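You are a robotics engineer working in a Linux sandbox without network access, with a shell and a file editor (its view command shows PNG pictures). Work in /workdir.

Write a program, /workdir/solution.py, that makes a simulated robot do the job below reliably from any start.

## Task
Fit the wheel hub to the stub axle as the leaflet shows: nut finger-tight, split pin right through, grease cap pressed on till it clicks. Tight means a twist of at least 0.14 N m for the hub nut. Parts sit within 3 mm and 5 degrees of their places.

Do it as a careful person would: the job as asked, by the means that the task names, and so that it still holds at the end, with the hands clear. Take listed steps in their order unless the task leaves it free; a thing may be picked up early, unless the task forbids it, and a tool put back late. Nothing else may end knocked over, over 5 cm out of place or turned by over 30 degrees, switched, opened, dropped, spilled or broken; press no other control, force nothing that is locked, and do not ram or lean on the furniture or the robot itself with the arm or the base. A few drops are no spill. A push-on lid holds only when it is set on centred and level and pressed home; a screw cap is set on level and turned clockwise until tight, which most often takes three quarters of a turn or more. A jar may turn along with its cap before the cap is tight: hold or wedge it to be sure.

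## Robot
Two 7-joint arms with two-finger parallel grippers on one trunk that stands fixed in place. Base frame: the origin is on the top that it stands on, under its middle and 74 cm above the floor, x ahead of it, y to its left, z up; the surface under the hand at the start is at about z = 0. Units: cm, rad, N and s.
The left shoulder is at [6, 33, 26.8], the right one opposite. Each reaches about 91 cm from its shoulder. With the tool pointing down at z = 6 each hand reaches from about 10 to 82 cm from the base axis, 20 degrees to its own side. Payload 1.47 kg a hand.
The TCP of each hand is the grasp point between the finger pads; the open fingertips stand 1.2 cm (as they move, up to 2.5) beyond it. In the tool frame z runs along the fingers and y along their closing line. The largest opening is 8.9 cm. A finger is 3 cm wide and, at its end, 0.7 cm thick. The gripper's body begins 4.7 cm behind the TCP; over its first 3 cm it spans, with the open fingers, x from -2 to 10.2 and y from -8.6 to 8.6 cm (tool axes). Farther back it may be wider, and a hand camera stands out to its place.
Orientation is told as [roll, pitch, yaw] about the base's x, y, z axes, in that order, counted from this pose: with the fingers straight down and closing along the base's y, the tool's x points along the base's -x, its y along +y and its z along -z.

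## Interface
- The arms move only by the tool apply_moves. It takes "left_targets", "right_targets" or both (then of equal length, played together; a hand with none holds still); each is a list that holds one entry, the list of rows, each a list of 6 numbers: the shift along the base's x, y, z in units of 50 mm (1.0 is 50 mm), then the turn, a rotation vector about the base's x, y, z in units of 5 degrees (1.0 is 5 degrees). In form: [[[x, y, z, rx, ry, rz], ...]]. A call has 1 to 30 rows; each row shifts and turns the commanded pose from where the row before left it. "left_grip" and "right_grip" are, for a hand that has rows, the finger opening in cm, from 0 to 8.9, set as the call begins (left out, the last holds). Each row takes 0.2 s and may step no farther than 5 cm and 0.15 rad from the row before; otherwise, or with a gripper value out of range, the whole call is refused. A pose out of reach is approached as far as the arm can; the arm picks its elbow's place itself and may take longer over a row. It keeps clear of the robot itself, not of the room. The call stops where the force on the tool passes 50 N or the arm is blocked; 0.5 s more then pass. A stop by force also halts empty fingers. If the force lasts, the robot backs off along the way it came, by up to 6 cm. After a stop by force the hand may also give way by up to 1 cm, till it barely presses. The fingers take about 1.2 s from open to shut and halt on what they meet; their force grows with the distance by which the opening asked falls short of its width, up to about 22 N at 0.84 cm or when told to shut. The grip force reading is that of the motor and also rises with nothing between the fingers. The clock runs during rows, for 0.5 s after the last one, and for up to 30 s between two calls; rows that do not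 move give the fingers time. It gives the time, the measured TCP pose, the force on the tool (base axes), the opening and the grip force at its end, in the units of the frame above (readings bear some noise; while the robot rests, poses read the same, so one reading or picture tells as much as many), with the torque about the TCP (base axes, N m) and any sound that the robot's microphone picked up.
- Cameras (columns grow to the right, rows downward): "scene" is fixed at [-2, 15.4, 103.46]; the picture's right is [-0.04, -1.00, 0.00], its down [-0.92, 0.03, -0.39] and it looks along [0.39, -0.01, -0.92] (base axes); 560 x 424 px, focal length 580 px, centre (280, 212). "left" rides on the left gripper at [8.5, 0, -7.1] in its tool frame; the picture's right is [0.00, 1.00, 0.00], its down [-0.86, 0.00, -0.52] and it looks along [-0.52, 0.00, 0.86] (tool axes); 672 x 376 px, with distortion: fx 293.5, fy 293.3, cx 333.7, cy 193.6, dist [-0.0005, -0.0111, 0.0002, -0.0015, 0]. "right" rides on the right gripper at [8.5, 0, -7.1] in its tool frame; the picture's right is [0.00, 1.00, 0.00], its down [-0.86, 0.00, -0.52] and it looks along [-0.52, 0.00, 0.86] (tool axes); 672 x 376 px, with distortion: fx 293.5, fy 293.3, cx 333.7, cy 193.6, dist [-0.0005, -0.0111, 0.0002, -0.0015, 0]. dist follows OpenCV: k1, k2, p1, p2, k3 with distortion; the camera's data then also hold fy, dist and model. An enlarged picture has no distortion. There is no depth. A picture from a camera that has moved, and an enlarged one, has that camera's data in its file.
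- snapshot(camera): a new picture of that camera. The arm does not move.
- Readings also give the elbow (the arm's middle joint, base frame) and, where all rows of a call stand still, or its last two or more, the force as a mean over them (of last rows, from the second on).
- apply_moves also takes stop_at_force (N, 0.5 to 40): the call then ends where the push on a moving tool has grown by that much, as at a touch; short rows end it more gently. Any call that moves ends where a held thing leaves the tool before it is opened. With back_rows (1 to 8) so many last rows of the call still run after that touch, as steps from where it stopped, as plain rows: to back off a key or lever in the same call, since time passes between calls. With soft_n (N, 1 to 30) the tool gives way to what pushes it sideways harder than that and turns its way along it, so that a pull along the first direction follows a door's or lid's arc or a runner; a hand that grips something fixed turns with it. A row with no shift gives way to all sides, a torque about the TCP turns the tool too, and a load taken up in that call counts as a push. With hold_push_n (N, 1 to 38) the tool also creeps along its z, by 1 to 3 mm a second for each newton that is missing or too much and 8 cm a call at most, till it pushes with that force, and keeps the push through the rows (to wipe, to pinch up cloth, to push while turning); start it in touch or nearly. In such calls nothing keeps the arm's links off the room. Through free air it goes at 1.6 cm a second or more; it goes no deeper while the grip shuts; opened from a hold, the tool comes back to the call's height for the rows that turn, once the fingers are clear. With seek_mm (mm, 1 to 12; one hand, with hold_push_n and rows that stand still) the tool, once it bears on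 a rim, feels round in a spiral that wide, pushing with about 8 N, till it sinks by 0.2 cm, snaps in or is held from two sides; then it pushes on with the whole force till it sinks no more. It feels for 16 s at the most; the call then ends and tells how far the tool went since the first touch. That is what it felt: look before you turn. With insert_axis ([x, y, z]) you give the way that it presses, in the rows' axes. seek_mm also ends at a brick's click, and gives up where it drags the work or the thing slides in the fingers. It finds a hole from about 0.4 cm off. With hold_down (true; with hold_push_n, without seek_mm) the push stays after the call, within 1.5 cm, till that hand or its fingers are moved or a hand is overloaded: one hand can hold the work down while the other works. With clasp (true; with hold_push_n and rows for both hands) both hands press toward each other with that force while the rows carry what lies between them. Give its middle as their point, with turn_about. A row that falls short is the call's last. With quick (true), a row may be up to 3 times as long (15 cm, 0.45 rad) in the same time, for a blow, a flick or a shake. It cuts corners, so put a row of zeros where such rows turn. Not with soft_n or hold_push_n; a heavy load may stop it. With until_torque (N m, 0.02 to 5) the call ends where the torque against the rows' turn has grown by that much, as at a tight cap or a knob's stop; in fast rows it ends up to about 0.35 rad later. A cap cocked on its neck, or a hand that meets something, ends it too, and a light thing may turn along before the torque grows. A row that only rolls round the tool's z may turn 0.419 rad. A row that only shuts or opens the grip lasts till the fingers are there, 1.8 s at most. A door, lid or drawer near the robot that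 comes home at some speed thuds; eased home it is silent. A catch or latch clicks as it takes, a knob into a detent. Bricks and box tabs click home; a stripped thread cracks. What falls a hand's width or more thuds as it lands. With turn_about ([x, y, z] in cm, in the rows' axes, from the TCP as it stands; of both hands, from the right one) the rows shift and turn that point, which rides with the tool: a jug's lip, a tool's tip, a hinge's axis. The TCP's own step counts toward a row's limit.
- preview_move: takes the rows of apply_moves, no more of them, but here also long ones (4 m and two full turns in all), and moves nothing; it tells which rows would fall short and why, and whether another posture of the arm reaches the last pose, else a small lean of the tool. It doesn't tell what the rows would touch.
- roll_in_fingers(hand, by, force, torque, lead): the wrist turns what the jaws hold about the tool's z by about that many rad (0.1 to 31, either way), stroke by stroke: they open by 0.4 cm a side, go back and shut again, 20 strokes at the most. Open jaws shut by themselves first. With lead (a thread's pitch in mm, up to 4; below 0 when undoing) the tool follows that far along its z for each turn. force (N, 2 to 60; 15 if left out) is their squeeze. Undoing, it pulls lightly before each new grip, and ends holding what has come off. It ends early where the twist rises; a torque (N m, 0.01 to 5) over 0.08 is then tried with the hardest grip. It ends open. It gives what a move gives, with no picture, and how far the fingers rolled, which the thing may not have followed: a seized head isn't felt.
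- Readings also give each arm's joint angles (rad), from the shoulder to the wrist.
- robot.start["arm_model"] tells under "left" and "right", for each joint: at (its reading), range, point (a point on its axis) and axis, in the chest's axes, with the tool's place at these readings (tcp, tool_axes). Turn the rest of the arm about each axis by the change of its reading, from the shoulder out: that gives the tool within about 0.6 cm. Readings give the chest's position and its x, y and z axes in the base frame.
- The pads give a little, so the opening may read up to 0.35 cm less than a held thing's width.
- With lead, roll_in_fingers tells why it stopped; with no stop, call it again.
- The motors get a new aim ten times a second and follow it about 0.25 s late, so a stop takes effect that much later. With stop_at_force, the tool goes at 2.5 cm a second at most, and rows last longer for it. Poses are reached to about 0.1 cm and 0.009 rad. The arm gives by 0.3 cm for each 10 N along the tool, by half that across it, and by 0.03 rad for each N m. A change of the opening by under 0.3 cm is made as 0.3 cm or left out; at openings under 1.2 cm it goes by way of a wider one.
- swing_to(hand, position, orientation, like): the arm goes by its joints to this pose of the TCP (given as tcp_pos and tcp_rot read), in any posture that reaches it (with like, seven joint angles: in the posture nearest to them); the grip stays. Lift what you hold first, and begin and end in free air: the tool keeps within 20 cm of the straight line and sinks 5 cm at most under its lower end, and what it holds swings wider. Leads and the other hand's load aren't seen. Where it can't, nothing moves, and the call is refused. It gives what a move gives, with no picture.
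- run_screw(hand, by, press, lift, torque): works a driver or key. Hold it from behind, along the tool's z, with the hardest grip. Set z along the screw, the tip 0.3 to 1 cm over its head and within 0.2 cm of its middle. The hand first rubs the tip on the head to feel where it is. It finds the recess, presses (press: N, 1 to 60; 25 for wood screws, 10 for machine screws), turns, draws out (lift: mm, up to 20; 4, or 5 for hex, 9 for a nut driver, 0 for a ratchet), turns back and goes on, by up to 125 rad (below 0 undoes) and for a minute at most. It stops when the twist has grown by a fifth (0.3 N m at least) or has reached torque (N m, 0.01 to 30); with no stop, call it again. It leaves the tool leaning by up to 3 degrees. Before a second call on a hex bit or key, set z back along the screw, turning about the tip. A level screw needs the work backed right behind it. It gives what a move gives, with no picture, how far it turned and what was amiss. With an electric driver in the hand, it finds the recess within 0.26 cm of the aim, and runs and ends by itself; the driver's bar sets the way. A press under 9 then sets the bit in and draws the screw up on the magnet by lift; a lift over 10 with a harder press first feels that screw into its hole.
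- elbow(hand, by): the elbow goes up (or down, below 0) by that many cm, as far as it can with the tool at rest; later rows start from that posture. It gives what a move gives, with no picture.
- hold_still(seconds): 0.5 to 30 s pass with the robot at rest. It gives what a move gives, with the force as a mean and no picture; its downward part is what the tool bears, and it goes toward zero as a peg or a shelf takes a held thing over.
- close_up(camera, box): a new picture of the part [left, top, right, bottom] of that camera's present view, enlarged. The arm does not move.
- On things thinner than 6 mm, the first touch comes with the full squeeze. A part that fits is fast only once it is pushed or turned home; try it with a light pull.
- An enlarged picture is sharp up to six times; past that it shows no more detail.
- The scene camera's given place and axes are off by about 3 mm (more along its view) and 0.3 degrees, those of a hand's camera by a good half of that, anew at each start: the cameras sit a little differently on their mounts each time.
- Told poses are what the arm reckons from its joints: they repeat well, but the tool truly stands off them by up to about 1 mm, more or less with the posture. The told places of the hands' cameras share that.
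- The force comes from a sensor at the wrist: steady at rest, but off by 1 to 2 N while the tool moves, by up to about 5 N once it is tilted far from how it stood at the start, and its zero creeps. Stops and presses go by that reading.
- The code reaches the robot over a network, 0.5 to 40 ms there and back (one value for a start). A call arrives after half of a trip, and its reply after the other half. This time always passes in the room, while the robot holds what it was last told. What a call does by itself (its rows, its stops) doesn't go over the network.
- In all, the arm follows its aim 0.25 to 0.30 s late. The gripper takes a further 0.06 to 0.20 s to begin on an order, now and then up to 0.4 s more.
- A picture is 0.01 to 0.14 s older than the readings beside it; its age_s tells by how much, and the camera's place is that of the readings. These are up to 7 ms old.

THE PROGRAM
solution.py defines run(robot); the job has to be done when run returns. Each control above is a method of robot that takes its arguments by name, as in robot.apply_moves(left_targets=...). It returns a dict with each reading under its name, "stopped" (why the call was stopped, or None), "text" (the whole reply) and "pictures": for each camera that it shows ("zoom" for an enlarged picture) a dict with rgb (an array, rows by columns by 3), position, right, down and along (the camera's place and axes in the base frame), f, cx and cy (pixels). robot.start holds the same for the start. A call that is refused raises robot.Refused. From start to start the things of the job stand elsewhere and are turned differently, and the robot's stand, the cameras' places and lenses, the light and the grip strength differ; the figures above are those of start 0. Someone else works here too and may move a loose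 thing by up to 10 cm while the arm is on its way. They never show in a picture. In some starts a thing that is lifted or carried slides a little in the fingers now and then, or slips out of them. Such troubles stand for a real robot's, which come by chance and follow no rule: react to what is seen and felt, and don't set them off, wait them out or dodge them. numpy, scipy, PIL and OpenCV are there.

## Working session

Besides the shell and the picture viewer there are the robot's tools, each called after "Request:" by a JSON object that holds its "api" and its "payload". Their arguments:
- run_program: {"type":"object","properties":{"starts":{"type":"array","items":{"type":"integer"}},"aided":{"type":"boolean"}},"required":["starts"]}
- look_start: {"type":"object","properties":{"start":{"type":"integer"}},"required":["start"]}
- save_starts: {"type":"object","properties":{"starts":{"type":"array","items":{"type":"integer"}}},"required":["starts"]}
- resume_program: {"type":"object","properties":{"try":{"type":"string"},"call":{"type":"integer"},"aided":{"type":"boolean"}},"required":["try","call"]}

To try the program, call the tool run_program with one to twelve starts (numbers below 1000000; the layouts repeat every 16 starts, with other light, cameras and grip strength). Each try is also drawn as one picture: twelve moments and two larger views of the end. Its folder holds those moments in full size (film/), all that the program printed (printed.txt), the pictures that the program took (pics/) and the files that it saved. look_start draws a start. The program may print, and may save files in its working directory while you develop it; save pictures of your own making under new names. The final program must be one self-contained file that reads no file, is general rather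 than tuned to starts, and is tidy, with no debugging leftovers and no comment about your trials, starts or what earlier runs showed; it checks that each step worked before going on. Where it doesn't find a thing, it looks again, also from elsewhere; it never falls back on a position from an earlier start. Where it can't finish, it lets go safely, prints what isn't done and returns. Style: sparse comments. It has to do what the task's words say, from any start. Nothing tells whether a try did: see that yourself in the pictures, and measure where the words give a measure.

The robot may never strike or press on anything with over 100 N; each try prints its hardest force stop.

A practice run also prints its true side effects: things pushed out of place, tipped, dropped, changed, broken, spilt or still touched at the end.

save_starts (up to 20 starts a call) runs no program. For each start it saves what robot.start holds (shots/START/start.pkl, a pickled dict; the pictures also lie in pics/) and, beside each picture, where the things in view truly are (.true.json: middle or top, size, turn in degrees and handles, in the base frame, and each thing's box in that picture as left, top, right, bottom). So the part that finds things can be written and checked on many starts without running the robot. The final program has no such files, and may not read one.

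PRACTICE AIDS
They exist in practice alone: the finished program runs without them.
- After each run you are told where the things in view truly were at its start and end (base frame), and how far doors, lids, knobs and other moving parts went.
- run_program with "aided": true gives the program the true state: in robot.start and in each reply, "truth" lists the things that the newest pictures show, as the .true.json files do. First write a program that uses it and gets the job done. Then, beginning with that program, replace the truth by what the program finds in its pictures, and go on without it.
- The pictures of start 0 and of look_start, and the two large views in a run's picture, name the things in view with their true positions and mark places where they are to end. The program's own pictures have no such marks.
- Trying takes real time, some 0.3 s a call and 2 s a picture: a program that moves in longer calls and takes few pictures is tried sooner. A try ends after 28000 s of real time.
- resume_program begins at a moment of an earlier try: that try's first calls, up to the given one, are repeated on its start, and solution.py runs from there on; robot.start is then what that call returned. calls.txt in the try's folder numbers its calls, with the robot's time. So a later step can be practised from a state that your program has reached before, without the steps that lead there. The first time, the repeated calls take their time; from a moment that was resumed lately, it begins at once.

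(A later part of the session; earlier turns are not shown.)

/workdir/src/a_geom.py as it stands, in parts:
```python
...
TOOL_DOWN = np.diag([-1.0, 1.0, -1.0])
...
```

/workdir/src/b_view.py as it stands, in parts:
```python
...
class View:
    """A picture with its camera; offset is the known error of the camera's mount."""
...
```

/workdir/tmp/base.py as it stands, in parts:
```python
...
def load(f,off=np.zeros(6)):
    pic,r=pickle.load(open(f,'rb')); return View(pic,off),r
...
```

```bash
cd /workdir && cat src/c_parts.py src/e_arm.py && cat tmp/base.py dev/mont.py
```

```text
# ---------------------------------------------------------------- the parts

@dataclass
class Kind:
    name: str
    radius: float
    height: float
    rims: list
    width: float
    tips: float
    seat: float


def bevelled(inner, outer, z):
    """The edges of a flat ring-shaped face with bevels on both sides."""
    return [(inner, z, 0), (outer, z, 0), (inner - 0.05, z - 0.05, -1), (outer + 0.045, z - 0.045, 1)]


SEAL = Kind("grease seal", 2.8, 0.7, bevelled(2.2, 2.75, 0.7) + [(2.8, 0.03, 1), (2.14, 0.03, -1)], 5.6, 0.2, 4.2)
LARGE = Kind("large bearing", 2.45, 1.5, bevelled(1.42, 2.02, 1.5) + [(1.67, 1.5, 0)], 4.9, 0.12, 5.0)
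SPACER = Kind("bearing spacer", 1.72, 2.3, bevelled(1.43, 1.67, 2.3) + [(1.71, 0.03, 1)], 3.4, 0.9, 6.5)
HUB = Kind("wheel hub", 5.8, 5.4, [(2.06, 5.4, 0), (2.49, 5.4, 0), (2.58, 5.3, 1), (5.68, 3.15, 0)], 5.16, 3.6, 4.8)
SMALL = Kind("small bearing", 2.05, 1.4, bevelled(1.02, 1.94, 1.4) + [(1.56, 1.4, 0)], 4.0, 0.8, 8.6)
WASHER = Kind("thrust washer", 1.8, 0.5, bevelled(0.9, 1.75, 0.5), 3.6, 0.08, 10.0)
NUT = Kind("hub nut", 1.4, 1.0, [(0.83, 1.0, 0)], 2.4, 0.25, 10.5)
LOCK = Kind("nut lock", 1.66, 1.7, [(0.88, 0.87, 0), (1.59, 0.87, 0), (1.65, 0.03, 1)], 3.3, 0.15, 10.9)
RING = Kind("centring ring", 2.95, 1.0, bevelled(2.68, 2.9, 1.0) + [(2.95, 0.03, 1)], 5.9, 0.2, 8.0)
CAP = Kind("grease cap", 2.8, 3.9, [(2.08, 3.9, 0), (2.4, 3.56, 1), (2.78, 0.85, 1)], 4.8, 1.8, 9.4)

AXLE_TOP = 13.1
AXLE_RIMS = [(0.7, AXLE_TOP, 0), (2.03, 5.0, 1)]


def locate(view, rims, guess, span=1.2):
    """The foot of an upright round thing near the guess, and how well it fits."""
    facing = bearing(view.place - guess)
    coarse = circles(rims, facing, 36)
    for reach, step in ((span, 0.12), (0.15, 0.04)):
        origins = lattice(guess, reach, step)
        guess = origins[search(view, coarse, origins, step * 0.6).argmax()]
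    shift, quality = fit(view, circles(rims, facing), lambda v: (guess + v, np.eye(3)), [1, 1, 0.03], (0.05, 0.03, 0.02))
    return guess + shift, quality



# ---------------------------------------------------------------- the arms

ROW_SHIFT, ROW_TURN = 5.0, np.radians(5)
SHOULDER_HEIGHT, WRIST_BACK, WRIST_OFFSET, WRIST_RANGE = 26.8, 24.7, 7.6, 2.9
UPPER_ARM, FOREARM = np.array([29.3, 5.25]), np.array([34.25, 7.75])
WIDE_OPEN = 8.9


class Arm:
    """One arm with its camera. It keeps track of the commanded pose, which the rows build on."""

    def __init__(self, robot, side):
        self.robot, self.side = robot, side
        self.base = np.array([6.0, 33.0 if side == "left" else -33.0, 0.0])
        self.readings = robot.start
        self.aim, self.aim_axes = self.position, self.axes
        self.lens = robot.start["pictures"][side]
        place, axes = camera_pose(self.lens)
        self.mount = self.axes.T @ (place - self.position), self.axes.T @ axes
        self.mount_error = np.zeros(6)

    def reading(self, name):
        return np.array(self.readings[f"{self.side}_{name}"], float)

    @property
    def position(self):
        return self.reading("tcp_pos")

    @property
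    def axes(self):
        return Rotation.from_euler("xyz", self.reading("tcp_rot")).as_matrix() @ TOOL_DOWN

    @property
    def opening(self):
        return float(self.reading("opening"))

    @property
    def stopped(self):
        return self.readings.get("stopped")

    def play(self, steps, grip=None, **options):
        """Plays steps (shift in cm, turn in rad); tells whether they ran through."""
        if grip is not None:
            options[f"{self.side}_grip"] = float(np.clip(grip, 0, WIDE_OPEN))
        for first in range(0, len(steps), 30):
            part = np.array(steps[first:first + 30], float)
            rows = (part / np.repeat([ROW_SHIFT, ROW_TURN], 3)).tolist()
            self.readings = self.robot.apply_moves(**{f"{self.side}_targets": [rows]}, **options)
            start, shift = self.aim, part[:, :3].sum(0)
            self.aim = start + shift
            for step in part:
                self.aim_axes = turned(step[3:]) @ self.aim_axes
            if self.stopped or "hold_push_n" in options or not self.at(self.aim, self.aim_axes, 0.5):
                if "on the row's line" in (self.stopped or "") and shift.any():
                    self.aim = start + shift * ((self.position - start) @ shift) / (shift @ shift)
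                if not self.at(self.aim, self.aim_axes, 0.25):
                    self.aim = self.position
                if not self.at(self.position, self.aim_axes, 0.25):
                    self.aim_axes = self.axes
                return False
        return True

    def at(self, position, axes, within):
        turn = np.linalg.norm(turn_between(self.axes, axes))
        return np.linalg.norm(self.position - position) < within and turn < within / 12

    def move(self, position=None, axes=None, grip=None, step=3.0, **options):
        """Goes in a straight line; tells whether it got there."""
        shift = np.zeros(3) if position is None else position - self.aim
        turn = np.zeros(3) if axes is None else turn_between(self.aim_axes, axes)
        count = int(max(1, np.ceil(np.linalg.norm(shift) / step), np.ceil(np.linalg.norm(turn) / 0.14)))
        return self.play([np.r_[shift, turn] / count] * count, grip, **options)

    def shift(self, by, **options):
        return self.move(self.aim + by, **options)

    def roll(self, angle, step=0.4, rise=0.0, **options):
        count = int(max(1, np.ceil(abs(angle) / step)))
        return self.play([np.array([0, 0, rise, 0, 0, angle]) / count] * count, **options)

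    def grip(self, opening):
        self.play([np.zeros(6)], opening)

    def room_to_roll(self):
        """How far the wrist can still roll clockwise and counter-clockwise, seen from above."""
        wrist = self.reading("joint angles")[6] * (1 if self.side == "right" else -1)
        room = WRIST_RANGE - wrist, WRIST_RANGE + wrist
        return room if self.side == "right" else room[::-1]

    def posture(self, position, axes):
        """Joint angles for the pose with the whole arm in one upright plane, and the wrist's distance."""
        wrist = position - WRIST_BACK * axes[:, 2] - self.base
        azimuth = bearing(wrist)
        pitch = np.arctan2(axes[:, 2] @ heading(azimuth), -axes[2, 2])
        out = flat(wrist) - WRIST_OFFSET * np.cos(pitch)
        up = wrist[2] - WRIST_OFFSET * np.sin(pitch) - SHOULDER_HEIGHT
        a, b = np.linalg.norm(UPPER_ARM), np.linalg.norm(FOREARM)
        distance = np.hypot(out, up)
        d = np.clip(distance, b - a + 0.1, a + b - 0.1)
        shoulder = np.arctan2(out, up) - np.arccos((a * a + d * d - b * b) / (2 * a * d)) - bearing(UPPER_ARM)
        elbow = np.arccos((a * a + b * b - d * d) / (2 * a * b)) - bearing(UPPER_ARM) - bearing(FOREARM)
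        roll = wrap(azimuth - yaw_and_lean(axes)[0] - PI)
        joints = np.array([azimuth, shoulder, 0, PI - elbow, 0, elbow - shoulder - pitch, roll])
        return joints * ([-1, 1, -1, 1, -1, 1, -1] if self.side == "left" else 1), distance

    def swing(self, position, axes):
        """Goes there by the joints; tells whether it got there."""
        try:
            self.readings = self.robot.swing_to(
                hand=self.side, position=position.tolist(), like=self.posture(position, axes)[0].tolist(),
                orientation=Rotation.from_matrix(axes @ TOOL_DOWN).as_euler("xyz").tolist())
        except self.robot.Refused:
            return False
        there = self.at(position, axes, 0.4)
        self.aim, self.aim_axes = (position, axes) if there else (self.position, self.axes)
        return there and not self.stopped

    def view(self, picture):
        pose = self.position + self.axes @ self.mount[0], self.axes @ self.mount[1]
        return View(picture, pose, self.mount_error)

    def snapshot(self):
        return self.view(self.robot.snapshot(camera=self.side)["pictures"][self.side])

    def close_up(self, point, half):
        """An enlarged picture that shows at least half cm round the point."""
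        whole = self.view(self.lens)
        halves = whole.size / 2 * np.clip(half * whole.scale(point) / (whole.size[1] / 2), 1 / 6, 1)
        middle = np.clip(whole.project(point), halves, whole.size - halves)
        box = np.round(np.r_[middle - halves, middle + halves]).astype(int).tolist()
        return self.view(self.robot.close_up(camera=self.side, box=box)["pictures"]["zoom"])

    def park(self):
        self.move(self.base + 25 * heading(bearing(self.position - self.base)) + 60 * UP)
import sys,pickle,glob
for f in ['src/a_geom.py','src/b_view.py','src/c_parts.py']: exec(open('/workdir/'+f).read())
np.set_printoptions(precision=3,suppress=True,linewidth=160)
def load(f,off=np.zeros(6)):
    pic,r=pickle.load(open(f,'rb')); return View(pic,off),r
def pose(r,h='right'): return np.array(r[h+'_tcp_pos']),Rotation.from_euler('xyz',r[h+'_tcp_rot']).as_matrix()@TOOL_DOWN
def views_of(f):
    out=[]
    for d in pickle.load(open(f,'rb')):
        v=View.__new__(View); v.__dict__.update(d); out.append(v)
    return out
import sys
from PIL import Image, ImageDraw
out=sys.argv[1]; n=int(sys.argv[2]); fs=sys.argv[3:]
sc=1.0
if '@' in out: out,sc=out.split('@'); sc=float(sc)
ims=[Image.open(f).convert('RGB') for f in fs]
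if sc!=1: ims=[i.resize((int(i.width*sc),int(i.height*sc)),Image.LANCZOS) for i in ims]
w=max(i.width for i in ims); h=max(i.height for i in ims)
W=Image.new('RGB',(w*n,h*((len(ims)+n-1)//n)))
for k,(i,f) in enumerate(zip(ims,fs)):
    ImageDraw.Draw(i).text((2,2),f.split('/')[-1][:-4],fill=(255,255,0))
    W.paste(i,((k%n)*w,(k//n)*h))
W.save('/workdir/tmp/'+out+'.png')
```

```bash
cd /workdir && for f in dev/x1.py dev/steps.py dev/s6.py dev/m2.py dev/e7.py dev/e8.py dev/e9.py dev/e10.py dev/e11.py dev/e12.py dev/e13.py dev/r1.py; do echo "#### $f"; cat $f; done
```

```text
#### dev/x1.py
import pickle
from PIL import Image
BASE={'left':np.array([6,33.,0]),'right':np.array([6,-33.,0])}
class X:
    def __init__(s,robot,h):
        s.r=robot; s.last=robot.start; s.h=h; s.off=np.zeros(6); s.n=0
    def pose(s,h=None):
        h=h or s.h
        return np.array(s.last[h+'_tcp_pos']),Rotation.from_euler('xyz',s.last[h+'_tcp_rot']).as_matrix()@TOOL_DOWN
    def rows(s,rows,grip=None,h=None,**k):
        h=h or s.h
        a={h+'_targets':[[list(map(float,r)) for r in rows]]}
        if grip is not None: a[h+'_grip']=float(grip)
        s.last=s.r.apply_moves(**a,**k); return s.last
    def go(s,p=None,R=None,grip=None,step=3.,fix=0,still=0,h=None,**k):
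        p0,Ra=s.pose(h)
        d=np.zeros(3) if p is None else np.array(p)-p0
        w=np.zeros(3) if R is None else turn_between(Ra,R)
        n=int(max(1,np.ceil(np.linalg.norm(d)/step),np.ceil(np.linalg.norm(w)/.14)))
        rows=[np.r_[d/5/n,w/np.radians(5)/n]]*n+[np.zeros(6)]*still
        while rows:
            r=s.rows(rows[:30],grip,h=h,**k); rows=rows[30:]
            if r['stopped']: return r
        for i in range(fix):
            p0,Ra=s.pose(h)
            if np.linalg.norm(p0-p)<.025 and (R is None or np.linalg.norm(turn_between(Ra,R))<.004): break
            r=s.go(p,R,h=h)
        return r
    def rel(s,d,**k): return s.go(s.pose()[0]+np.array(d),**k)
    def grip(s,g): return s.rows([np.zeros(6)],g)
    def ideal(s,p,R):
        h=s.h; yaw,lean=yaw_and_lean(R); w=p-24.7*R[:,2]-BASE[h]; az=bearing(w); r=flat(w)-7.6; z=w[2]-26.8
        a,b=np.hypot(29.3,5.25),np.hypot(34.25,7.75); d=min(np.hypot(r,z),a+b-.1)
        q2=np.arctan2(r,z)-np.arccos((a*a+d*d-b*b)/(2*a*d))-np.arctan2(5.25,29.3)
        q4=np.arccos((a*a+b*b-d*d)/(2*a*b))-np.arctan2(5.25,29.3)-np.arctan2(7.75,34.25)
        q=np.array([az,q2,0,np.pi-q4,0,q4-q2,wrap(az-yaw-np.pi)])
        return q*([-1,1,-1,1,-1,1,-1] if h=='left' else 1)
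    def swing(s,p,R,fix=1):
        q=s.ideal(np.array(p,float),R); t=s.last['time_s']
        s.last=s.r.swing_to(hand=s.h,position=list(map(float,p)),orientation=list(map(float,Rotation.from_matrix(R@TOOL_DOWN).as_euler('xyz'))),like=list(map(float,q)))
        print('   swing',round(s.last['time_s']-t,1),'s err',np.round(s.pose()[0]-p,2),np.round(np.array(s.last[s.h+'_joint angles'])-q,2).tolist())
        if fix: s.go(p,R,fix=fix-1)
    def show(s,tag=''):
        r=s.last; h=s.h
        print(tag,r['time_s'],'p',r[h+'_tcp_pos'],'r',r[h+'_tcp_rot'],'F',r[h+'_ft_force'],'M',r[h+'_moment'],'o',r[h+'_opening'],r[h+'_finger_force'])
        for l in r['text'].split('\n'):
            if not l.startswith(('time_s','left_','right_','chest','right joints','left joints','truth','stops so','hardest')): print('      |',l[:300])
    def truth(s,*names):
        for t in s.last.get('truth',[]):
            if any(n in t['name'] for n in names): print('      T',t['name'],t['centre'],t['foot_top_z'],t['yaw'],t['tilt'],{k:v for k,v in t.items() if k not in('name','centre','foot_top_z','yaw','tilt','size','box')})
    def zoom(s,P,half,name=None):
        p,R=s.pose(); c=p+R@[8.5,0,-7.1]; M=R@np.array([[0,1,0],[-.856,0,-.517],[-.517,0,.856]]).T
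        q=M.T@(np.array(P)-c); u,v=333.7+293.5*q[0]/q[2],193.6+293.5*q[1]/q[2]
        hv=min(188,max(293.5*half/q[2],31.4)); hu=hv*672/376; u=np.clip(u,hu,672-hu); v=np.clip(v,hv,376-hv)
        s.last=r={**s.last,**s.r.close_up(camera=s.h,box=[int(round(b)) for b in [u-hu,v-hv,u+hu,v+hv]])}
        pic=r['pictures']['zoom']
        if name: Image.fromarray(pic['rgb']).save(name+'.png'); pickle.dump((pic,{k:v for k,v in r.items() if k!='pictures'}),open(name+'.pkl','wb'))
        pic=dict(pic); pic['position']=pic['position']-D
        return View(pic,s.off)
def calibrate(views,A):
    x=np.r_[np.zeros(6),A[:2],0]
    obs=[]
    for v in views:
        P,q=locate(v,AXLE_RIMS,A); o=circles(AXLE_RIMS,bearing(v.place-P)); px,n=o.placed(v,P); f,w=edges_near(v,px,n,2.5)
        obs.append((v,o,f,n,w)); print('   axle',np.round(P,3),round(q,2))
    def res(x):
        out=[x[:3]/.15,x[3:6]/.003,x[8:]/.07]
        for v,o,f,n,w in obs:
            v.correct(x[:6]); out.append(((v.project(o.points+x[6:])-f)*n).sum(1)*w/v.scale(x[6:]+[0,0,9])/.03*.3)
        return np.concatenate(out)
    x=least_squares(res,x,loss='soft_l1',f_scale=1,x_scale=[.1]*3+[.003]*3+[.1]*3).x; res(x)
    for v in views: print('   after',np.round(locate(v,AXLE_RIMS,x[6:],.2)[0]-x[6:],3))
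    print('cal',np.round(x,4)); return x[:6],x[6:]
#### dev/steps.py

def steps(b,T,A,ya):
    h=b.h
    def pick(K,name,z0=0,yaw=None,g=0):
        P=at_height(T[name]['centre'],z0); yaw=bearing(P-BASE[h])+PI if yaw is None else yaw; R=tool_axes(yaw)
        b.swing(at_height(P,20),R,fix=0); b.go(at_height(P,z0+K.height+7),R,grip=min(8.9,K.width+1.4))
        P,q=locate(b.zoom(P+UP*K.height,K.radius+.8,K.name[:6]+'_look'),K.rims,P); print(name,np.round(P,3),round(q,2),T[name]['centre'])
        G=P+UP*(K.tips+tip_reach(K.width))
        b.go(G+UP*1,R); b.go(G,R,fix=2)
        b.grip(g); b.show('gripped'); p,R=b.pose(); rel=R.T@(P-p)
        b.zoom(P+UP*K.height,K.radius+.8,K.name[:6]+'_grip')
        b.go(at_height(P,19))
        return rel
    def put(K,name,rel,lowest,release=True):
        R=tool_axes(ya); 
        b.swing(at_height(A,21)-R@rel*[1,1,0],R,fix=0)
        b.go(at_height(A,13.6)-R@rel,R,fix=3); b.show('over'); print('    err',np.round(b.pose()[0]+b.pose()[1]@rel-A,3))
        b.zoom(A+UP*(13.6+K.height*.6),K.radius+.8,K.name[:6]+'_over'); b.truth(name)
        b.go(at_height(A,lowest)-R@rel,R,step=.4,stop_at_force=6); b.show('down'); print('    foot',np.round(b.pose()[0]+b.pose()[1]@rel-A,3))
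        if not release: return
        b.grip(min(8.9,K.width+.9)); b.go(at_height(A,19),R); 
        b.zoom(A+UP*(K.seat+K.height),K.radius+1,K.name[:6]+'_put'); b.truth(name)
    return pick,put
#### dev/s6.py
T={n:dict(centre=c,yaw=y) for n,c,y in [('brown grease seal',[16.4,-1.2,.4],0),('slotted nut lock',[35.4,-38.2,.9],5),('split pin',[69.6,-24.6,1.5],-39),('orange centring ring',[58,-26.3,.5],0),('hub nut',[36.7,-25.7,.5],-160),('grease cap',[48.8,-13.5,1.9],0)]}
D=np.array([.075,.115,.025]); A=np.array([36.805,-15.548,0]); OFF=np.array([-.015,-.0986,-.141,-2e-4,1.1e-3,-7e-4]); ya=np.radians(130)
#### dev/m2.py
def posts():
    ends=[]
    for k in range(6):
        r,t=heading(k*PI/3),heading(k*PI/3+PI/2)
        c=[r*a+t*b+UP*1.7 for a,b in ((.9,-.19),(1.09,-.19),(1.09,.19),(.9,.19))]
        ends+=list(zip(c,c[1:]+c[:1]))
    return segments(ends,.06)
POSTS=posts()
def angle_of(view,outline,foot,period,step=.03):
    angles=np.arange(0,period,step)
    sc=[search(view,outline,[foot],.025,turned(UP*a))[0] for a in angles]
    a=angles[np.argmax(sc)]
    v,q=fit(view,outline,lambda v:(foot+[v[1],v[2],v[3]],turned(UP*(a+v[0]))),[.1,.03,.03,.03],(.04,.02))
    return a+v[0],q,v[1:]
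PIN=circles([(.5,0,0),(.25,0,0)],0,24)+segments([[(.55,s,0),(3.45,s,0)] for s in (-.15,.15)],.08)+segments([[(3.6,-.04,0),(3.6,.04,0)]],.02)
def find_pin(view,eye,yaw):
    best=max(((sc.max(),a,o[sc.argmax()]) for a in yaw+np.arange(-.2,.21,.04) for o in [lattice(eye,.6,.08)] for sc in [search(view,PIN,o,.05,turned(UP*a))]),key=lambda t:t[0])
    _,a,eye=best
    v,q=fit(view,PIN,lambda v:(eye+[v[0],v[1],0],turned(UP*(a+v[2]))),[1,1,.3],(.06,.03,.02))
    return eye+[v[0],v[1],0],a+v[2],q
#### dev/e7.py
def run(robot):
    h='right'; b=X(robot,h); b.off=OFF
    pick,put=steps(b,T,A,ya)
    b.go(A+UP*19)
    name='slotted nut lock'; P=at_height(T[name]['centre'],0); yaw=bearing(P-BASE[h])+PI; R=tool_axes(yaw)
    b.swing(at_height(P,20),R,fix=0); b.go(at_height(P,8),R)
    v=b.zoom(P+UP,2.2,'lock0'); P,q=locate(v,LOCK.rims,P); a,q2,d=angle_of(v,POSTS,P,PI/3); print('lock',P,q,np.degrees(a),q2,d)
    yaw=yaw+wrap(a+PI/6-yaw,PI/3)
    rel=pick(LOCK,name,0,yaw); put(LOCK,name,rel,10.5)
    # pin
    c=np.array(T['split pin']['centre']); yaw=np.radians(141); eye=at_height(c,1.43)-1.55*heading(yaw); R=tool_axes(yaw)
    b.swing(at_height(eye,20),R,fix=0); b.go(at_height(eye+heading(yaw)*-1,7),R,grip=2.2)
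    v=b.zoom(eye+1.5*heading(yaw),2.5,'pin0'); eye,yaw,q=find_pin(v,eye,yaw); print('pin',eye,np.degrees(yaw),q)
    R=tool_axes(yaw); G=eye-heading(yaw)*1.0
    b.go(at_height(G,4.6),R,fix=2); b.go(at_height(G,3.4),R,step=.15,stop_at_force=2); b.show('rib')
    b.zoom(eye+1.5*heading(yaw),2.5,'pin1'); b.truth('pin')
    b.grip(0); b.show('grip'); b.zoom(eye+1.5*heading(yaw),2.5,'pin2'); b.truth('pin')
    b.rel(UP*3); b.show('up'); b.zoom(eye+1.5*heading(yaw)+UP*3,2.5,'pin3'); b.truth('pin')
#### dev/e8.py
def run(robot):
    h='right'; b=X(robot,h); b.off=OFF
    R=tool_axes(ya); u=heading(ya)
    b.rel(UP*12)
    def at(tip,z=12.4): return A-u*(tip+4.6)+UP*(z+2.7)
    b.swing(at(1.6)+UP*5,R,fix=0); b.go(at(1.6),R,fix=3); b.show('before')
    b.zoom(A-u*2+UP*12.4,2.5,'ins0'); b.truth('pin')
    for k,tip in enumerate([.9,.3,-.8,-2.4]):
        r=b.go(at(tip),R,step=.15,stop_at_force=5); b.show(f'tip {tip}'); print('    tip at',(A-b.pose()[0])@u-4.6, 'side',(A-b.pose()[0])@R[:,1])
        b.zoom(A-u*1+UP*12.4,2.5,f'ins{k+1}'); b.truth('pin','lock')
        if r['stopped']: break
    b.grip(2.0); b.zoom(A-u*1+UP*12.4,2.5,'ins8'); b.truth('pin','lock')
    b.rel(UP*3); b.zoom(A+UP*12.4,2.5,'ins9'); b.truth('pin','lock')
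    F=np.array([46.,-30,0])
    b.go(F+UP*19); b.go(F+UP*4,R)
    for g in (0,1.0,2.2,3.3,5.5):
        b.grip(g)
        for f in (2,6):
            b.go(F+UP*3.2,R); b.go(F+UP*1.6,R,step=.15,stop_at_force=f); print('touch',g,f,b.last['right_opening'],b.pose()[0],b.last['right_ft_force'],b.last['stopped'][:20] if b.last['stopped'] else None, tip_reach(g))
        b.go(F+UP*3.2,R)
#### dev/e9.py
def run(robot):
    h='right'; b=X(robot,h); b.off=OFF
    pick,put=steps(b,T,A,ya)
    R=tool_axes(ya); u=heading(ya)
    def at(tip,z=12.37): return A-u*(tip+4.6)+UP*(z+2.55)
    b.go(at(1.6),R,fix=2)
    for k,tip in enumerate([.3,-2.4]):
        r=b.go(at(tip),R,step=.15,stop_at_force=5); b.show(f'tip {tip}'); print('    tip at',(A-b.pose()[0])@u-4.6, 'side',(A-b.pose()[0])@R[:,1])
        b.zoom(A-u*1+UP*12.4,2.5,f'ins{k+1}'); b.truth('pin','lock')
        if r['stopped']: break
    b.rel(-UP*.12); b.show('low')
    b.grip(2.0); b.zoom(A-u*1+UP*12.4,2.5,'ins8'); b.truth('pin','lock')
    b.rel(UP*3); b.zoom(A+UP*12.4,2.5,'ins9'); b.truth('pin','lock')
    b.go(A-u*4.5+UP*18,R,grip=0,still=4); b.go(A-u*4.5+UP*(12.0+2.65),R,fix=1); b.go(A-u*3.0+UP*(12.0+2.65),R,step=.15,stop_at_force=2.5); b.show('pushed'); print((A-b.pose()[0])@u-1.5)
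    b.rel(-u*.5); b.rel(UP*4); b.zoom(A+UP*12.4,2.5,'ins10'); b.truth('pin','lock')
    b.go(A+UP*20,R)
    name='orange centring ring'; rel=pick(RING,name); put(RING,name,rel,7.8)
    name='grease cap'; rel=pick(CAP,name); put(CAP,name,rel,9)
    b.go(A+UP*19,R,grip=0,still=4); b.go(A+UP*15,R,step=.3,stop_at_force=5); b.show('on cap'); b.zoom(A+UP*12.4,3.5,'cap1'); b.truth('cap','ring')
    for f in (10,20,30,38):
        b.rows([np.zeros(6)]*10,hold_push_n=f); b.show(f'press {f}'); b.zoom(A+UP*12.4,3.5,f'cap{f}'); b.truth('cap')
        if 'click' in b.last['text']: break
    b.rel(UP*5);  b.zoom(A+UP*11,4,'cap99'); b.truth('cap','ring')
#### dev/e10.py
def run(robot):
    h='right'; b=X(robot,h); b.off=OFF
    eye=np.array([70.765,-25.561,1.43]); yaw=np.radians(140.6)
    R=tool_axes(yaw); G=eye-heading(yaw)*1.35
    b.go(at_height(G,4.6),R,fix=2); b.go(at_height(G,3.4),R,step=.15,stop_at_force=2); b.show('rib')
    b.grip(0); b.show('grip'); 
    b.rel(UP*3); p,R=b.pose(); v=b.zoom(p+R@[-2.6,0,2.55],2.5,'pin3'); b.truth('pin')
    e,a,q=find_pin(v,p+R@[-1.3,0,2.55],yaw); rel=R.T@(e-p); print('in hand',rel,np.degrees(a-yaw_and_lean(R)[0]),q)
    R=tool_axes(ya); u=heading(ya)
    def at(c,z=12.37): return A+u*(c-1.55)+UP*z-R@rel
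    b.rel(UP*12); b.swing(at(-3.6)+UP*5,R,fix=0); b.go(at(-3.6),R,fix=3); b.show('before')
    p,Rr=b.pose(); v=b.zoom(p+R@[-3.2,0,2.55],2.5,'pin4'); b.truth('pin')
    e,a,q=find_pin(v,p+Rr@rel,ya); print('in hand',Rr.T@(e-p),np.degrees(a-yaw_and_lean(Rr)[0]),q)
    b.go(at(-1.8),R,step=.15,stop_at_force=5); b.go(at(-.3),R,step=.15,stop_at_force=5)
    for k,(c,z) in enumerate([(.2,12.25),(.12,12.25),(.05,12.25),(-.05,12.25)]):
        b.go(at(c,z),R,step=.1,stop_at_force=3); b.go(at(c,z),R,fix=1); b.show(f'c {c}'); p,Rr=b.pose(); print('    centre',(p+Rr@rel-A)@u+1.55,'z',(p+Rr@rel)[2])
        b.zoom(A-u*.5+UP*12.4,2.5,f'held{k}'); b.truth('pin')
        b.grip(1.8); b.rows([np.zeros(6)]*5); v=b.zoom(A-u*.5+UP*12.4,2.5,f'free{k}'); b.truth('pin','lock')
        b.grip(0); b.show('regrip')
#### dev/e11.py
def run(robot):
    h='right'; b=X(robot,h); b.off=OFF
    R=tool_axes(ya)
    b.grip(3.5); b.truth('hub nut')
    Z=11.1+2.72
    b.go(A+UP*Z,R,fix=1)
    q=lambda: b.last['right_joint angles']
    def roll(a,step,lead,**k):
        p,Ra=b.pose(); n=int(np.ceil(abs(a)/step))
        return b.rows([[0,0,lead*a/(2*PI)/5/n,0,0,a/n/np.radians(5)]]*n,**k)
    total=0
    for i in range(11):
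        k=int((q()[6]+2.9)/(PI/3)); print('q',q(),'back',k)
        yaw=yaw_and_lean(b.pose()[1])[0]
        roll(k*PI/3,.41,0,grip=3.5); b.show('back')
        b.go(A+UP*Z,tool_axes(yaw+k*PI/3)); b.grip(0); b.show('grip')
        y0=yaw_and_lean(b.pose()[1])[0]; room=2.9-q()[6]; fast=total<33
        if fast:
            a=min(room,33.1-total); r=roll(-a,.41,.15,until_torque=.12); b.show('turn'); total+=a+wrap(y0-a-yaw_and_lean(b.pose()[1])[0])*-1
        else:
            r=roll(-min(room,2.9),.1,.15,until_torque=.12); b.show('slow'); total+=wrap(y0-yaw_and_lean(b.pose()[1])[0])
        print('total',total)
        if r['stopped']:
            for j in range(5):
                r=roll(-.04,.02,.15); b.show('more')
                if abs(r['right_moment'][2])>.3: break
            b.zoom(A+UP*12,2.5,'end'); b.truth('hub nut'); break
        b.grip(3.5)
        if i in(0,4): b.zoom(A+UP*12,2.5,f'n{i}'); b.truth('hub nut')
    b.grip(3.5); b.zoom(A+UP*12,2.5,'end2'); b.truth('hub')
#### dev/e12.py
def run(robot):
    h='right'; b=X(robot,h); b.off=OFF
    for i in range(14):
        r=b.rows([[0,0,0,0,0,-.05/np.radians(5)]]*2+[np.zeros(6)]*3)
        m=[r['right_moment'][2]]+[b.rows([np.zeros(6)])['right_moment'][2] for _ in range(2)]
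        print(round(np.degrees(r['right_tcp_rot'][2]),1),m,r['right_opening'],r['right_ft_force'],r.get('heard'))
        if i==0: print(r['text'][:1200])
        if i%3==2: b.zoom(A+UP*12,2.5); b.truth('hub nut','washer')
        if min(m)>.45: break
    b.grip(3.5); b.zoom(A+UP*12,2.5,'end2'); b.truth('hub')
#### dev/e13.py
def run(robot):
    h='right'; b=X(robot,h); b.off=OFF
    R=tool_axes(ya); P=A+UP*20
    b.go(P,R); b.swing(P,R,fix=0); cmd=P.copy()
    def step(d,n=1,still=0,**k):
        nonlocal cmd
        d=np.array(d,float); t=b.last['time_s']; b.rows([np.r_[d/5/n,0,0,0]]*n+[np.zeros(6)]*still,**k); cmd=cmd+d
        p,Rm=b.pose(); print(d,n,still,k,'err',np.round(p-cmd,2),np.round(turn_between(R,Rm)*1000).astype(int),round(b.last['time_s']-t,1))
    step([0,0,0]); step([0,0,0],5)
    for d in ([.03,0,0],[.03,0,0],[.03,0,0],[-.03,0,0],[-.03,0,0],[0,.05,0],[0,.05,0],[0,-.05,0],[0,0,.05],[0,0,-.05],[0,0,-.05]): step(d)
    for i in range(3): step([0,0,3]); step([0,0,0],3); step([0,0,-3]); step([0,0,0],3)
    for i in range(3): step([0,0,3],8); step([0,0,-3],8)
    for i in range(2): step([0,0,2],6,stop_at_force=10); step([0,0,-2],6,stop_at_force=10)
    for i in range(2): step([3,0,0],3); step([-3,0,0],3)
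    b.last=robot.hold_still(seconds=3); print(b.pose()[0]-cmd)
    for i in range(6):
        step(P-b.pose()[0])
#### dev/r1.py
import pickle
def run(robot):
    arms=[Arm(robot,s) for s in ('left','right')]
    for a in arms: a.park(); print(a.side,a.position,a.stopped,a.reading('joint angles'))
    views=[a.snapshot() for a in arms]; r=robot.snapshot(camera='scene'); views.append(View(r['pictures']['scene']))
    pickle.dump([{k:v for k,v in w.__dict__.items()} for w in views],open('park.pkl','wb'))
```

```bash
cd /workdir && ls runs; ls shots/0 shots/0/pics; python3 -c "
import json,glob
f=glob.glob('shots/0/**/*scene*.true.json',recursive=True)[0]
d=json.load(open(f)); print(json.dumps(d)[:2500])
"; ls runs/020_start0
```

```text
002_start14
003_start0
007_start13
008_start6
009_start6
010_start6
011_start6
012_start6
013_start6
014_start6
015_start6
016_start6
017_start6
018_start6
019_start6
020_start0
020_start1
020_start10
020_start11
020_start2
020_start3
020_start4
020_start5
020_start6
020_start7
020_start8
020_start9
021_start12
021_start13
021_start14
021_start15
022_start5
shots/0:
pics
start.pkl

shots/0/pics:
000_left.json
000_left.png
000_left.true.json
000_right.json
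000_right.png
000_right.true.json
000_scene.json
000_scene.png
000_scene.true.json
{"time_s": 0.0, "things": [{"name": "brown grease seal", "centre": [30.3, 34.1, 0.4], "size": [5.6, 5.6, 0.7], "yaw": -131.0, "tilt": 0, "foot_top_z": [0.0, 0.7], "box": [157, 259, 188, 289]}, {"name": "large taper bearing", "centre": [57.2, 23.3, 0.8], "size": [4.9, 4.9, 1.5], "yaw": 108.0, "tilt": 0, "foot_top_z": [0.0, 1.5], "box": [218, 134, 242, 157]}, {"name": "black bearing spacer", "centre": [37.2, 23.3, 1.1], "size": [3.4, 3.4, 2.3], "yaw": 34.0, "tilt": 0, "foot_top_z": [0.0, 2.3], "box": [220, 225, 240, 246]}, {"name": "wheel hub", "centre": [47.9, 13.7, 2.7], "size": [11.6, 11.6, 5.4], "yaw": 133.0, "tilt": 0, "foot_top_z": [0.0, 5.4], "box": [249, 149, 309, 208]}, {"name": "small taper bearing", "centre": [46.4, 41.8, 0.7], "size": [4.1, 4.1, 1.4], "yaw": -117.0, "tilt": 0, "foot_top_z": [0.0, 1.4], "box": [125, 186, 146, 206]}, {"name": "thrust washer", "centre": [30.2, -6.7, 1.5], "size": [3.6, 3.6, 0.5], "yaw": -117.0, "tilt": 0, "foot_top_z": [1.3, 1.8], "box": [383, 256, 403, 275]}, {"name": "slotted nut lock", "centre": [18.1, 12.1, 0.9], "size": [3.3, 3.3, 1.7], "yaw": 91.0, "tilt": 0, "foot_top_z": [0.0, 1.7], "box": [285, 326, 303, 345]}, {"name": "split pin", "centre": [27.4, -12.2, 1.5], "size": [4.1, 1.0, 0.3], "yaw": -117.0, "tilt": 0, "foot_top_z": [1.3, 1.6], "box": [414, 274, 435, 285]}, {"name": "orange centring ring", "centre": [12.4, 19.0, 0.5], "size": [5.9, 5.9, 1.0], "yaw": -136.0, "tilt": 0, "foot_top_z": [0.0, 1.0], "box": [241, 352, 273, 388]}, {"name": "hub nut", "centre": [12.6, 6.0, 0.5], "size": [2.4, 2.8, 1.0], "yaw": -91.0, "tilt": 0, "foot_top_z": [0.0, 1.0], "box": [323, 358, 338, 375]}, {"name": "grease cap", "centre": [26.4, 5.5, 1.9], "size":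 [5.6, 5.6, 3.9], "yaw": -73.0, "tilt": 0, "foot_top_z": [0.0, 3.9], "box": [312, 272, 343, 305]}, {"name": "leaflet", "centre": [60.0, -0.7, 13.3], "size": [42.0, 19.3, 26.5], "yaw": -140.0, "tilt": 0, "foot_top_z": [0.0, 26.5], "box": [245, 0, 484, 229]}, {"name": "ribbed parts rest", "centre": [28.7, -9.6, 0.7], "size": [9.6, 4.4, 1.3], "yaw": -117.0, "tilt": 0, "foot_top_z": [0.0, 1.3], "box": [380, 253, 437, 296]}]}
calls.txt
film
film.png
park.pkl
pics
printed.txt
solution.py
```

```bash
cd /workdir && cat > tmp/base.py <<'E'
import sys,pickle,glob,json,time
for f in ['a_geom','b_view','c_parts']: exec(open('/workdir/src/'+f+'.py').read())
np.set_printoptions(precision=3,suppress=True,linewidth=160)
def pose(r,h='right'): return np.array(r[h+'_tcp_pos']),Rotation.from_euler('xyz',r[h+'_tcp_rot']).as_matrix()@TOOL_DOWN
def load(f,off=np.zeros(6)):
    pic,r=pickle.load(open(f,'rb')); return View(pic,None,off),r
def views_of(f):
    out=[]
    for d in pickle.load(open(f,'rb')):
        v=View.__new__(View); v.__dict__.update(d); out.append(v)
    return out
def truth(s):
    T={}
    for f in glob.glob(f'/workdir/shots/{s}/pics/*.true.json'):
        for t in json.load(open(f))['things']: T[t['name']]=t
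    return T
def park(s): return views_of(f'/workdir/runs/02{0 if s<12 else 1}_start{s}/park.pkl')
def save(name,ims,n=2,sc=1):
    ims=[cv2.resize(i if i.ndim==3 else np.dstack([i]*3),None,fx=sc,fy=sc,interpolation=cv2.INTER_AREA if sc<1 else cv2.INTER_CUBIC) for i in ims]
    w=max(i.shape[1] for i in ims); h=max(i.shape[0] for i in ims)
    W=np.zeros((h*((len(ims)+n-1)//n),w*n,3),np.uint8)
    for k,i in enumerate(ims): W[k//n*h:k//n*h+i.shape[0],k%n*w:k%n*w+i.shape[1]]=i
    cv2.imwrite('/workdir/tmp/'+name+'.png',W[...,::-1])
E
cat > tmp/t5.py <<'E'
exec(open('/workdir/tmp/base.py').read())
ims=[]
for s in (0,3,7,12):
    ims+=[v.rgb for v in park(s)[:2]]
save('m',ims,2)
for s in range(16):
    T=truth(s); print(s,[ (n.split()[-1],t['centre'][:2],t['yaw']) for n,t in T.items() if any(k in n for k in('axle','leaflet','rest'))], len(T), [n for n,t in T.items() if t['foot_top_z'][0]>1])
print(set(n for s in range(16) for n in truth(s)))
E
python3 tmp/t5.py
```

```text
0 [('leaflet', [60.0, -0.7], -140.0), ('rest', [28.7, -9.6], -117.0)] 13 ['thrust washer', 'split pin']
1 [('leaflet', [56.7, -4.3], -43.0)] 12 ['thrust washer', 'split pin']
2 [('rest', [29.5, -57.0], -120.0), ('leaflet', [62.6, -29.1], -94.0)] 13 ['thrust washer', 'split pin']
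3 [('leaflet', [52.9, 17.7], -100.0), ('rest', [20.4, 0.5], -118.0)] 12 ['thrust washer']
4 [('leaflet', [58.0, 4.6], -50.0)] 12 ['thrust washer', 'split pin']
5 [('leaflet', [54.7, -0.3], -132.0)] 11 ['thrust washer', 'split pin']
6 [('leaflet', [54.7, 10.0], -50.0), ('rest', [67.4, -22.7], -39.0)] 13 ['thrust washer', 'split pin']
7 [('leaflet', [62.0, -1.6], -52.0)] 11 ['thrust washer', 'split pin']
8 [('leaflet', [60.0, 1.4], -45.0), ('rest', [46.0, -25.3], -36.0)] 13 ['thrust washer', 'split pin']
9 [] 10 ['thrust washer', 'split pin']
10 [('leaflet', [52.8, 0.4], -43.0), ('rest', [54.0, -31.9], -75.0)] 13 ['thrust washer', 'split pin']
11 [('rest', [57.5, -38.0], -25.0), ('leaflet', [61.9, 1.9], -42.0)] 13 ['thrust washer', 'split pin']
12 [('rest', [42.2, -51.5], -98.0), ('leaflet', [63.1, -29.9], -81.0)] 13 ['thrust washer', 'split pin']
13 [('rest', [47.6, -35.3], -72.0), ('leaflet', [56.9, 4.1], -55.0)] 13 ['thrust washer', 'split pin']
14 [('leaflet', [55.0, 3.2], -133.0), ('rest', [17.7, 10.0], -139.0)] 11 ['thrust washer']
15 [('leaflet', [51.9, 4.3], -51.0)] 12 ['thrust washer', 'split pin']
{'leaflet', 'orange centring ring', 'black bearing spacer', 'slotted nut lock', 'brown grease seal', 'large taper bearing', 'hub nut', 'thrust washer', 'small taper bearing', 'wheel hub', 'ribbed parts rest', 'split pin', 'grease cap'}
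```

View /workdir/tmp/m.png

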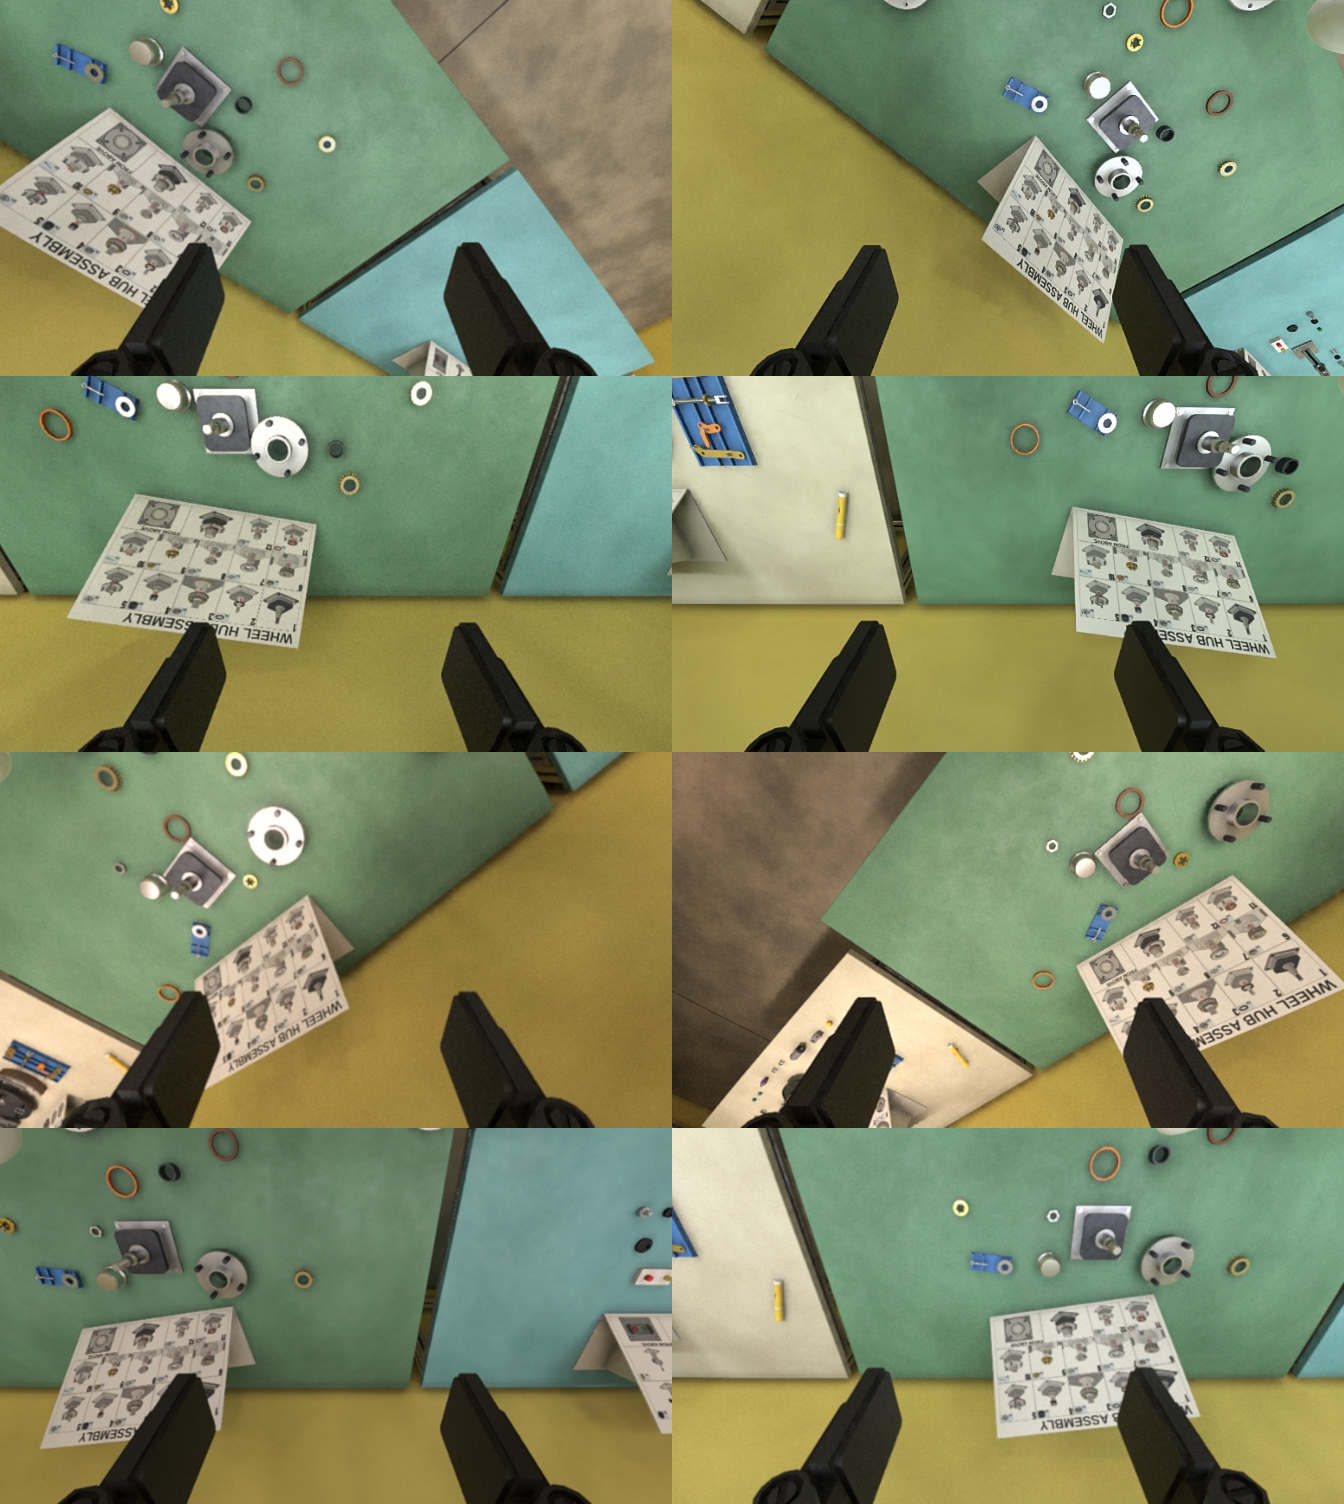

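```bash
cd /workdir && ls runs/00[379]*/ runs/01[0-6]*/ | grep -E "png|runs" | tr '\n' ' '; echo; cat runs/020_start1/printed.txt runs/020_start7/printed.txt | head; python3 - <<'E'
import pickle
for s in range(16):
    d=pickle.load(open(f'/workdir/shots/{s}/start.pkl','rb')); print(s,d['left_tcp_pos'],d['left_tcp_rot'],d['right_tcp_pos'],d['right_tcp_rot'])
E
```

```text
runs/003_start0/: axle0_0.png axle0_1.png axle1_0.png axle1_1.png axle2_0.png axle2_1.png axletop_0.png axletop_1.png capside_0.png captop_0.png film.png lockside_0.png locktop_0.png nutside_0.png nuttop_0.png pinside_0.png pintop_0.png sealtop_0.png spacertop_0.png washerside_0.png washertop_0.png runs/007_start13/: film.png grip0.png grip1.png grip3.png grip5.png grip8.png hubside.png hubtop.png largeside.png largetop.png nutside.png nuttop.png parkleft.png ringside.png ringtop.png sealside.png sealtop.png smallside.png smalltop.png spacerside.png spacertop.png runs/009_start6/: bearin_down.png bearin_grip.png bearin_look.png bearin_over.png bearin_put.png cal0.png cal1.png cal2.png cal3.png cal4.png cal5.png film.png grease_down.png grease_grip.png grease_look.png grease_over.png grease_put.png large _down.png large _grip.png large _look.png large _over.png large _put.png small _down.png small _grip.png small _look.png small _over.png small _put.png thrust_down.png thrust_grip.png thrust_look.png thrust_over.png thrust_put.png wheel _down.png wheel _grip.png wheel _look.png wheel _over.png wheel _put.png runs/010_start6/: bearin_grip.png bearin_look.png bearin_over.png bearin_put.png cal0.png cal1.png cal2.png cal3.png cal4.png cal5.png film.png grease_grip.png grease_look.png grease_over.png grease_put.png hub nu_grip.png hub nu_look.png hub nu_over.png large _grip.png large _look.png large _over.png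 large _put.png nut0.png nut1.png nut2.png nut3.png nut4.png nut5.png small _grip.png small _look.png small _over.png small _put.png thrust_grip.png thrust_look.png thrust_over.png thrust_put.png wheel _grip.png wheel _look.png wheel _over.png wheel _put.png runs/011_start6/: film.png hub nu_grip.png hub nu_look.png hub nu_over.png nut0.png nut1.png nut2.png nut3.png nut4.png nut5.png nut6.png runs/012_start6/: film.png nut0.png nut1.png nut2.png nut3.png nut4.png runs/013_start6/: film.png lock0.png nut lo_grip.png nut lo_look.png nut lo_over.png nut lo_put.png pin0.png pin1.png pin2.png pin3.png runs/014_start6/: film.png ins0.png ins1.png ins2.png ins3.png ins4.png ins8.png ins9.png runs/015_start6/: cap1.png cap10.png cap20.png cap30.png cap38.png cap99.png centri_grip.png centri_look.png centri_over.png centri_put.png film.png grease_grip.png grease_look.png grease_over.png grease_put.png ins1.png ins10.png ins2.png ins8.png ins9.png runs/016_start6/: film.png free0.png free1.png free2.png free3.png held0.png held1.png held2.png held3.png pin3.png pin4.png 
left [20.54 12.64 60.01] None [ 0.791 -0.295  0.093  1.147  0.037  2.285 -2.238]
right [ 26.91 -46.59  59.92] None [-1.011 -0.312  0.25   1.152  0.101  2.29   2.436]
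left [23.59 15.23 59.88] None [ 0.698 -0.3    0.054  1.159  0.021  2.278 -2.377]
right [ 28.68 -43.34  60.04] None [-1.079 -0.33   0.365  1.141  0.155  2.304  2.513]
0 [39.57, 48.24, 36.63] [0.0, 0.0, 0.002] [38.79, 5.28, 36.39] [0.0, 0.0, 0.0]
1 [31.87, -3.22, 36.56] [0.0, 0.0, 0.0] [33.26, -50.61, 36.65] [0.002, 0.002, -0.001]
2 [46.31, -0.51, 37.3] [0.002, -0.002, 0.0] [32.95, -42.14, 35.63] [0.0, 0.0, 0.0]
3 [41.74, 51.06, 37.04] [0.0, 0.0, 0.0] [46.31, 0.38, 36.82] [0.0, 0.0, -0.002]
4 [38.38, -7.65, 36.46] [0.0, 0.0, -0.002] [36.08, -46.37, 39.66] [0.0, 0.0, -0.002]
5 [36.6, 49.73, 34.4] [0.0, 0.0, 0.0] [46.2, 2.6, 32.66] [0.0, 0.0, 0.0]
6 [46.24, -2.45, 32.28] [0.0, 0.0, 0.0] [34.46, -30.95, 33.28] [0.005, -0.002, 0.0]
7 [39.17, -0.64, 40.38] [-0.002, -0.002, 0.0] [42.71, -49.74, 33.76] [0.002, 0.002, 0.0]
8 [39.18, 0.84, 39.72] [-0.002, -0.002, 0.0] [35.14, -30.14, 36.13] [0.0, 0.0, -0.002]
9 [31.78, -4.11, 41.07] [-0.002, 0.0, 0.002] [6.86, -73.05, 33.57] [0.0, 0.0, 0.0]
10 [31.61, -5.29, 36.89] [0.0, 0.0, 0.0] [34.37, -41.5, 35.66] [0.0, 0.002, 0.0]
11 [31.88, -3.25, 41.25] [0.0, 0.0, 0.0] [37.18, -51.49, 34.46] [0.001, 0.0, -0.002]
12 [39.06, -2.9, 32.92] [0.0, 0.0, 0.0] [36.81, -55.65, 31.52] [0.0, 0.0, 0.0]
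13 [31.77, 4.06, 39.12] [0.0, 0.0, -0.002] [40.58, -33.71, 32.95] [0.0, 0.0, 0.0]
14 [30.27, 45.17, 41.72] [-0.002, 0.001, 0.0] [39.04, 2.82, 33.65] [-0.002, 0.0, 0.002]
15 [31.87, -3.03, 41.47] [0.0, 0.0, 0.0] [31.79, -42.92, 39.28] [0.0, 0.0, 0.0]
```

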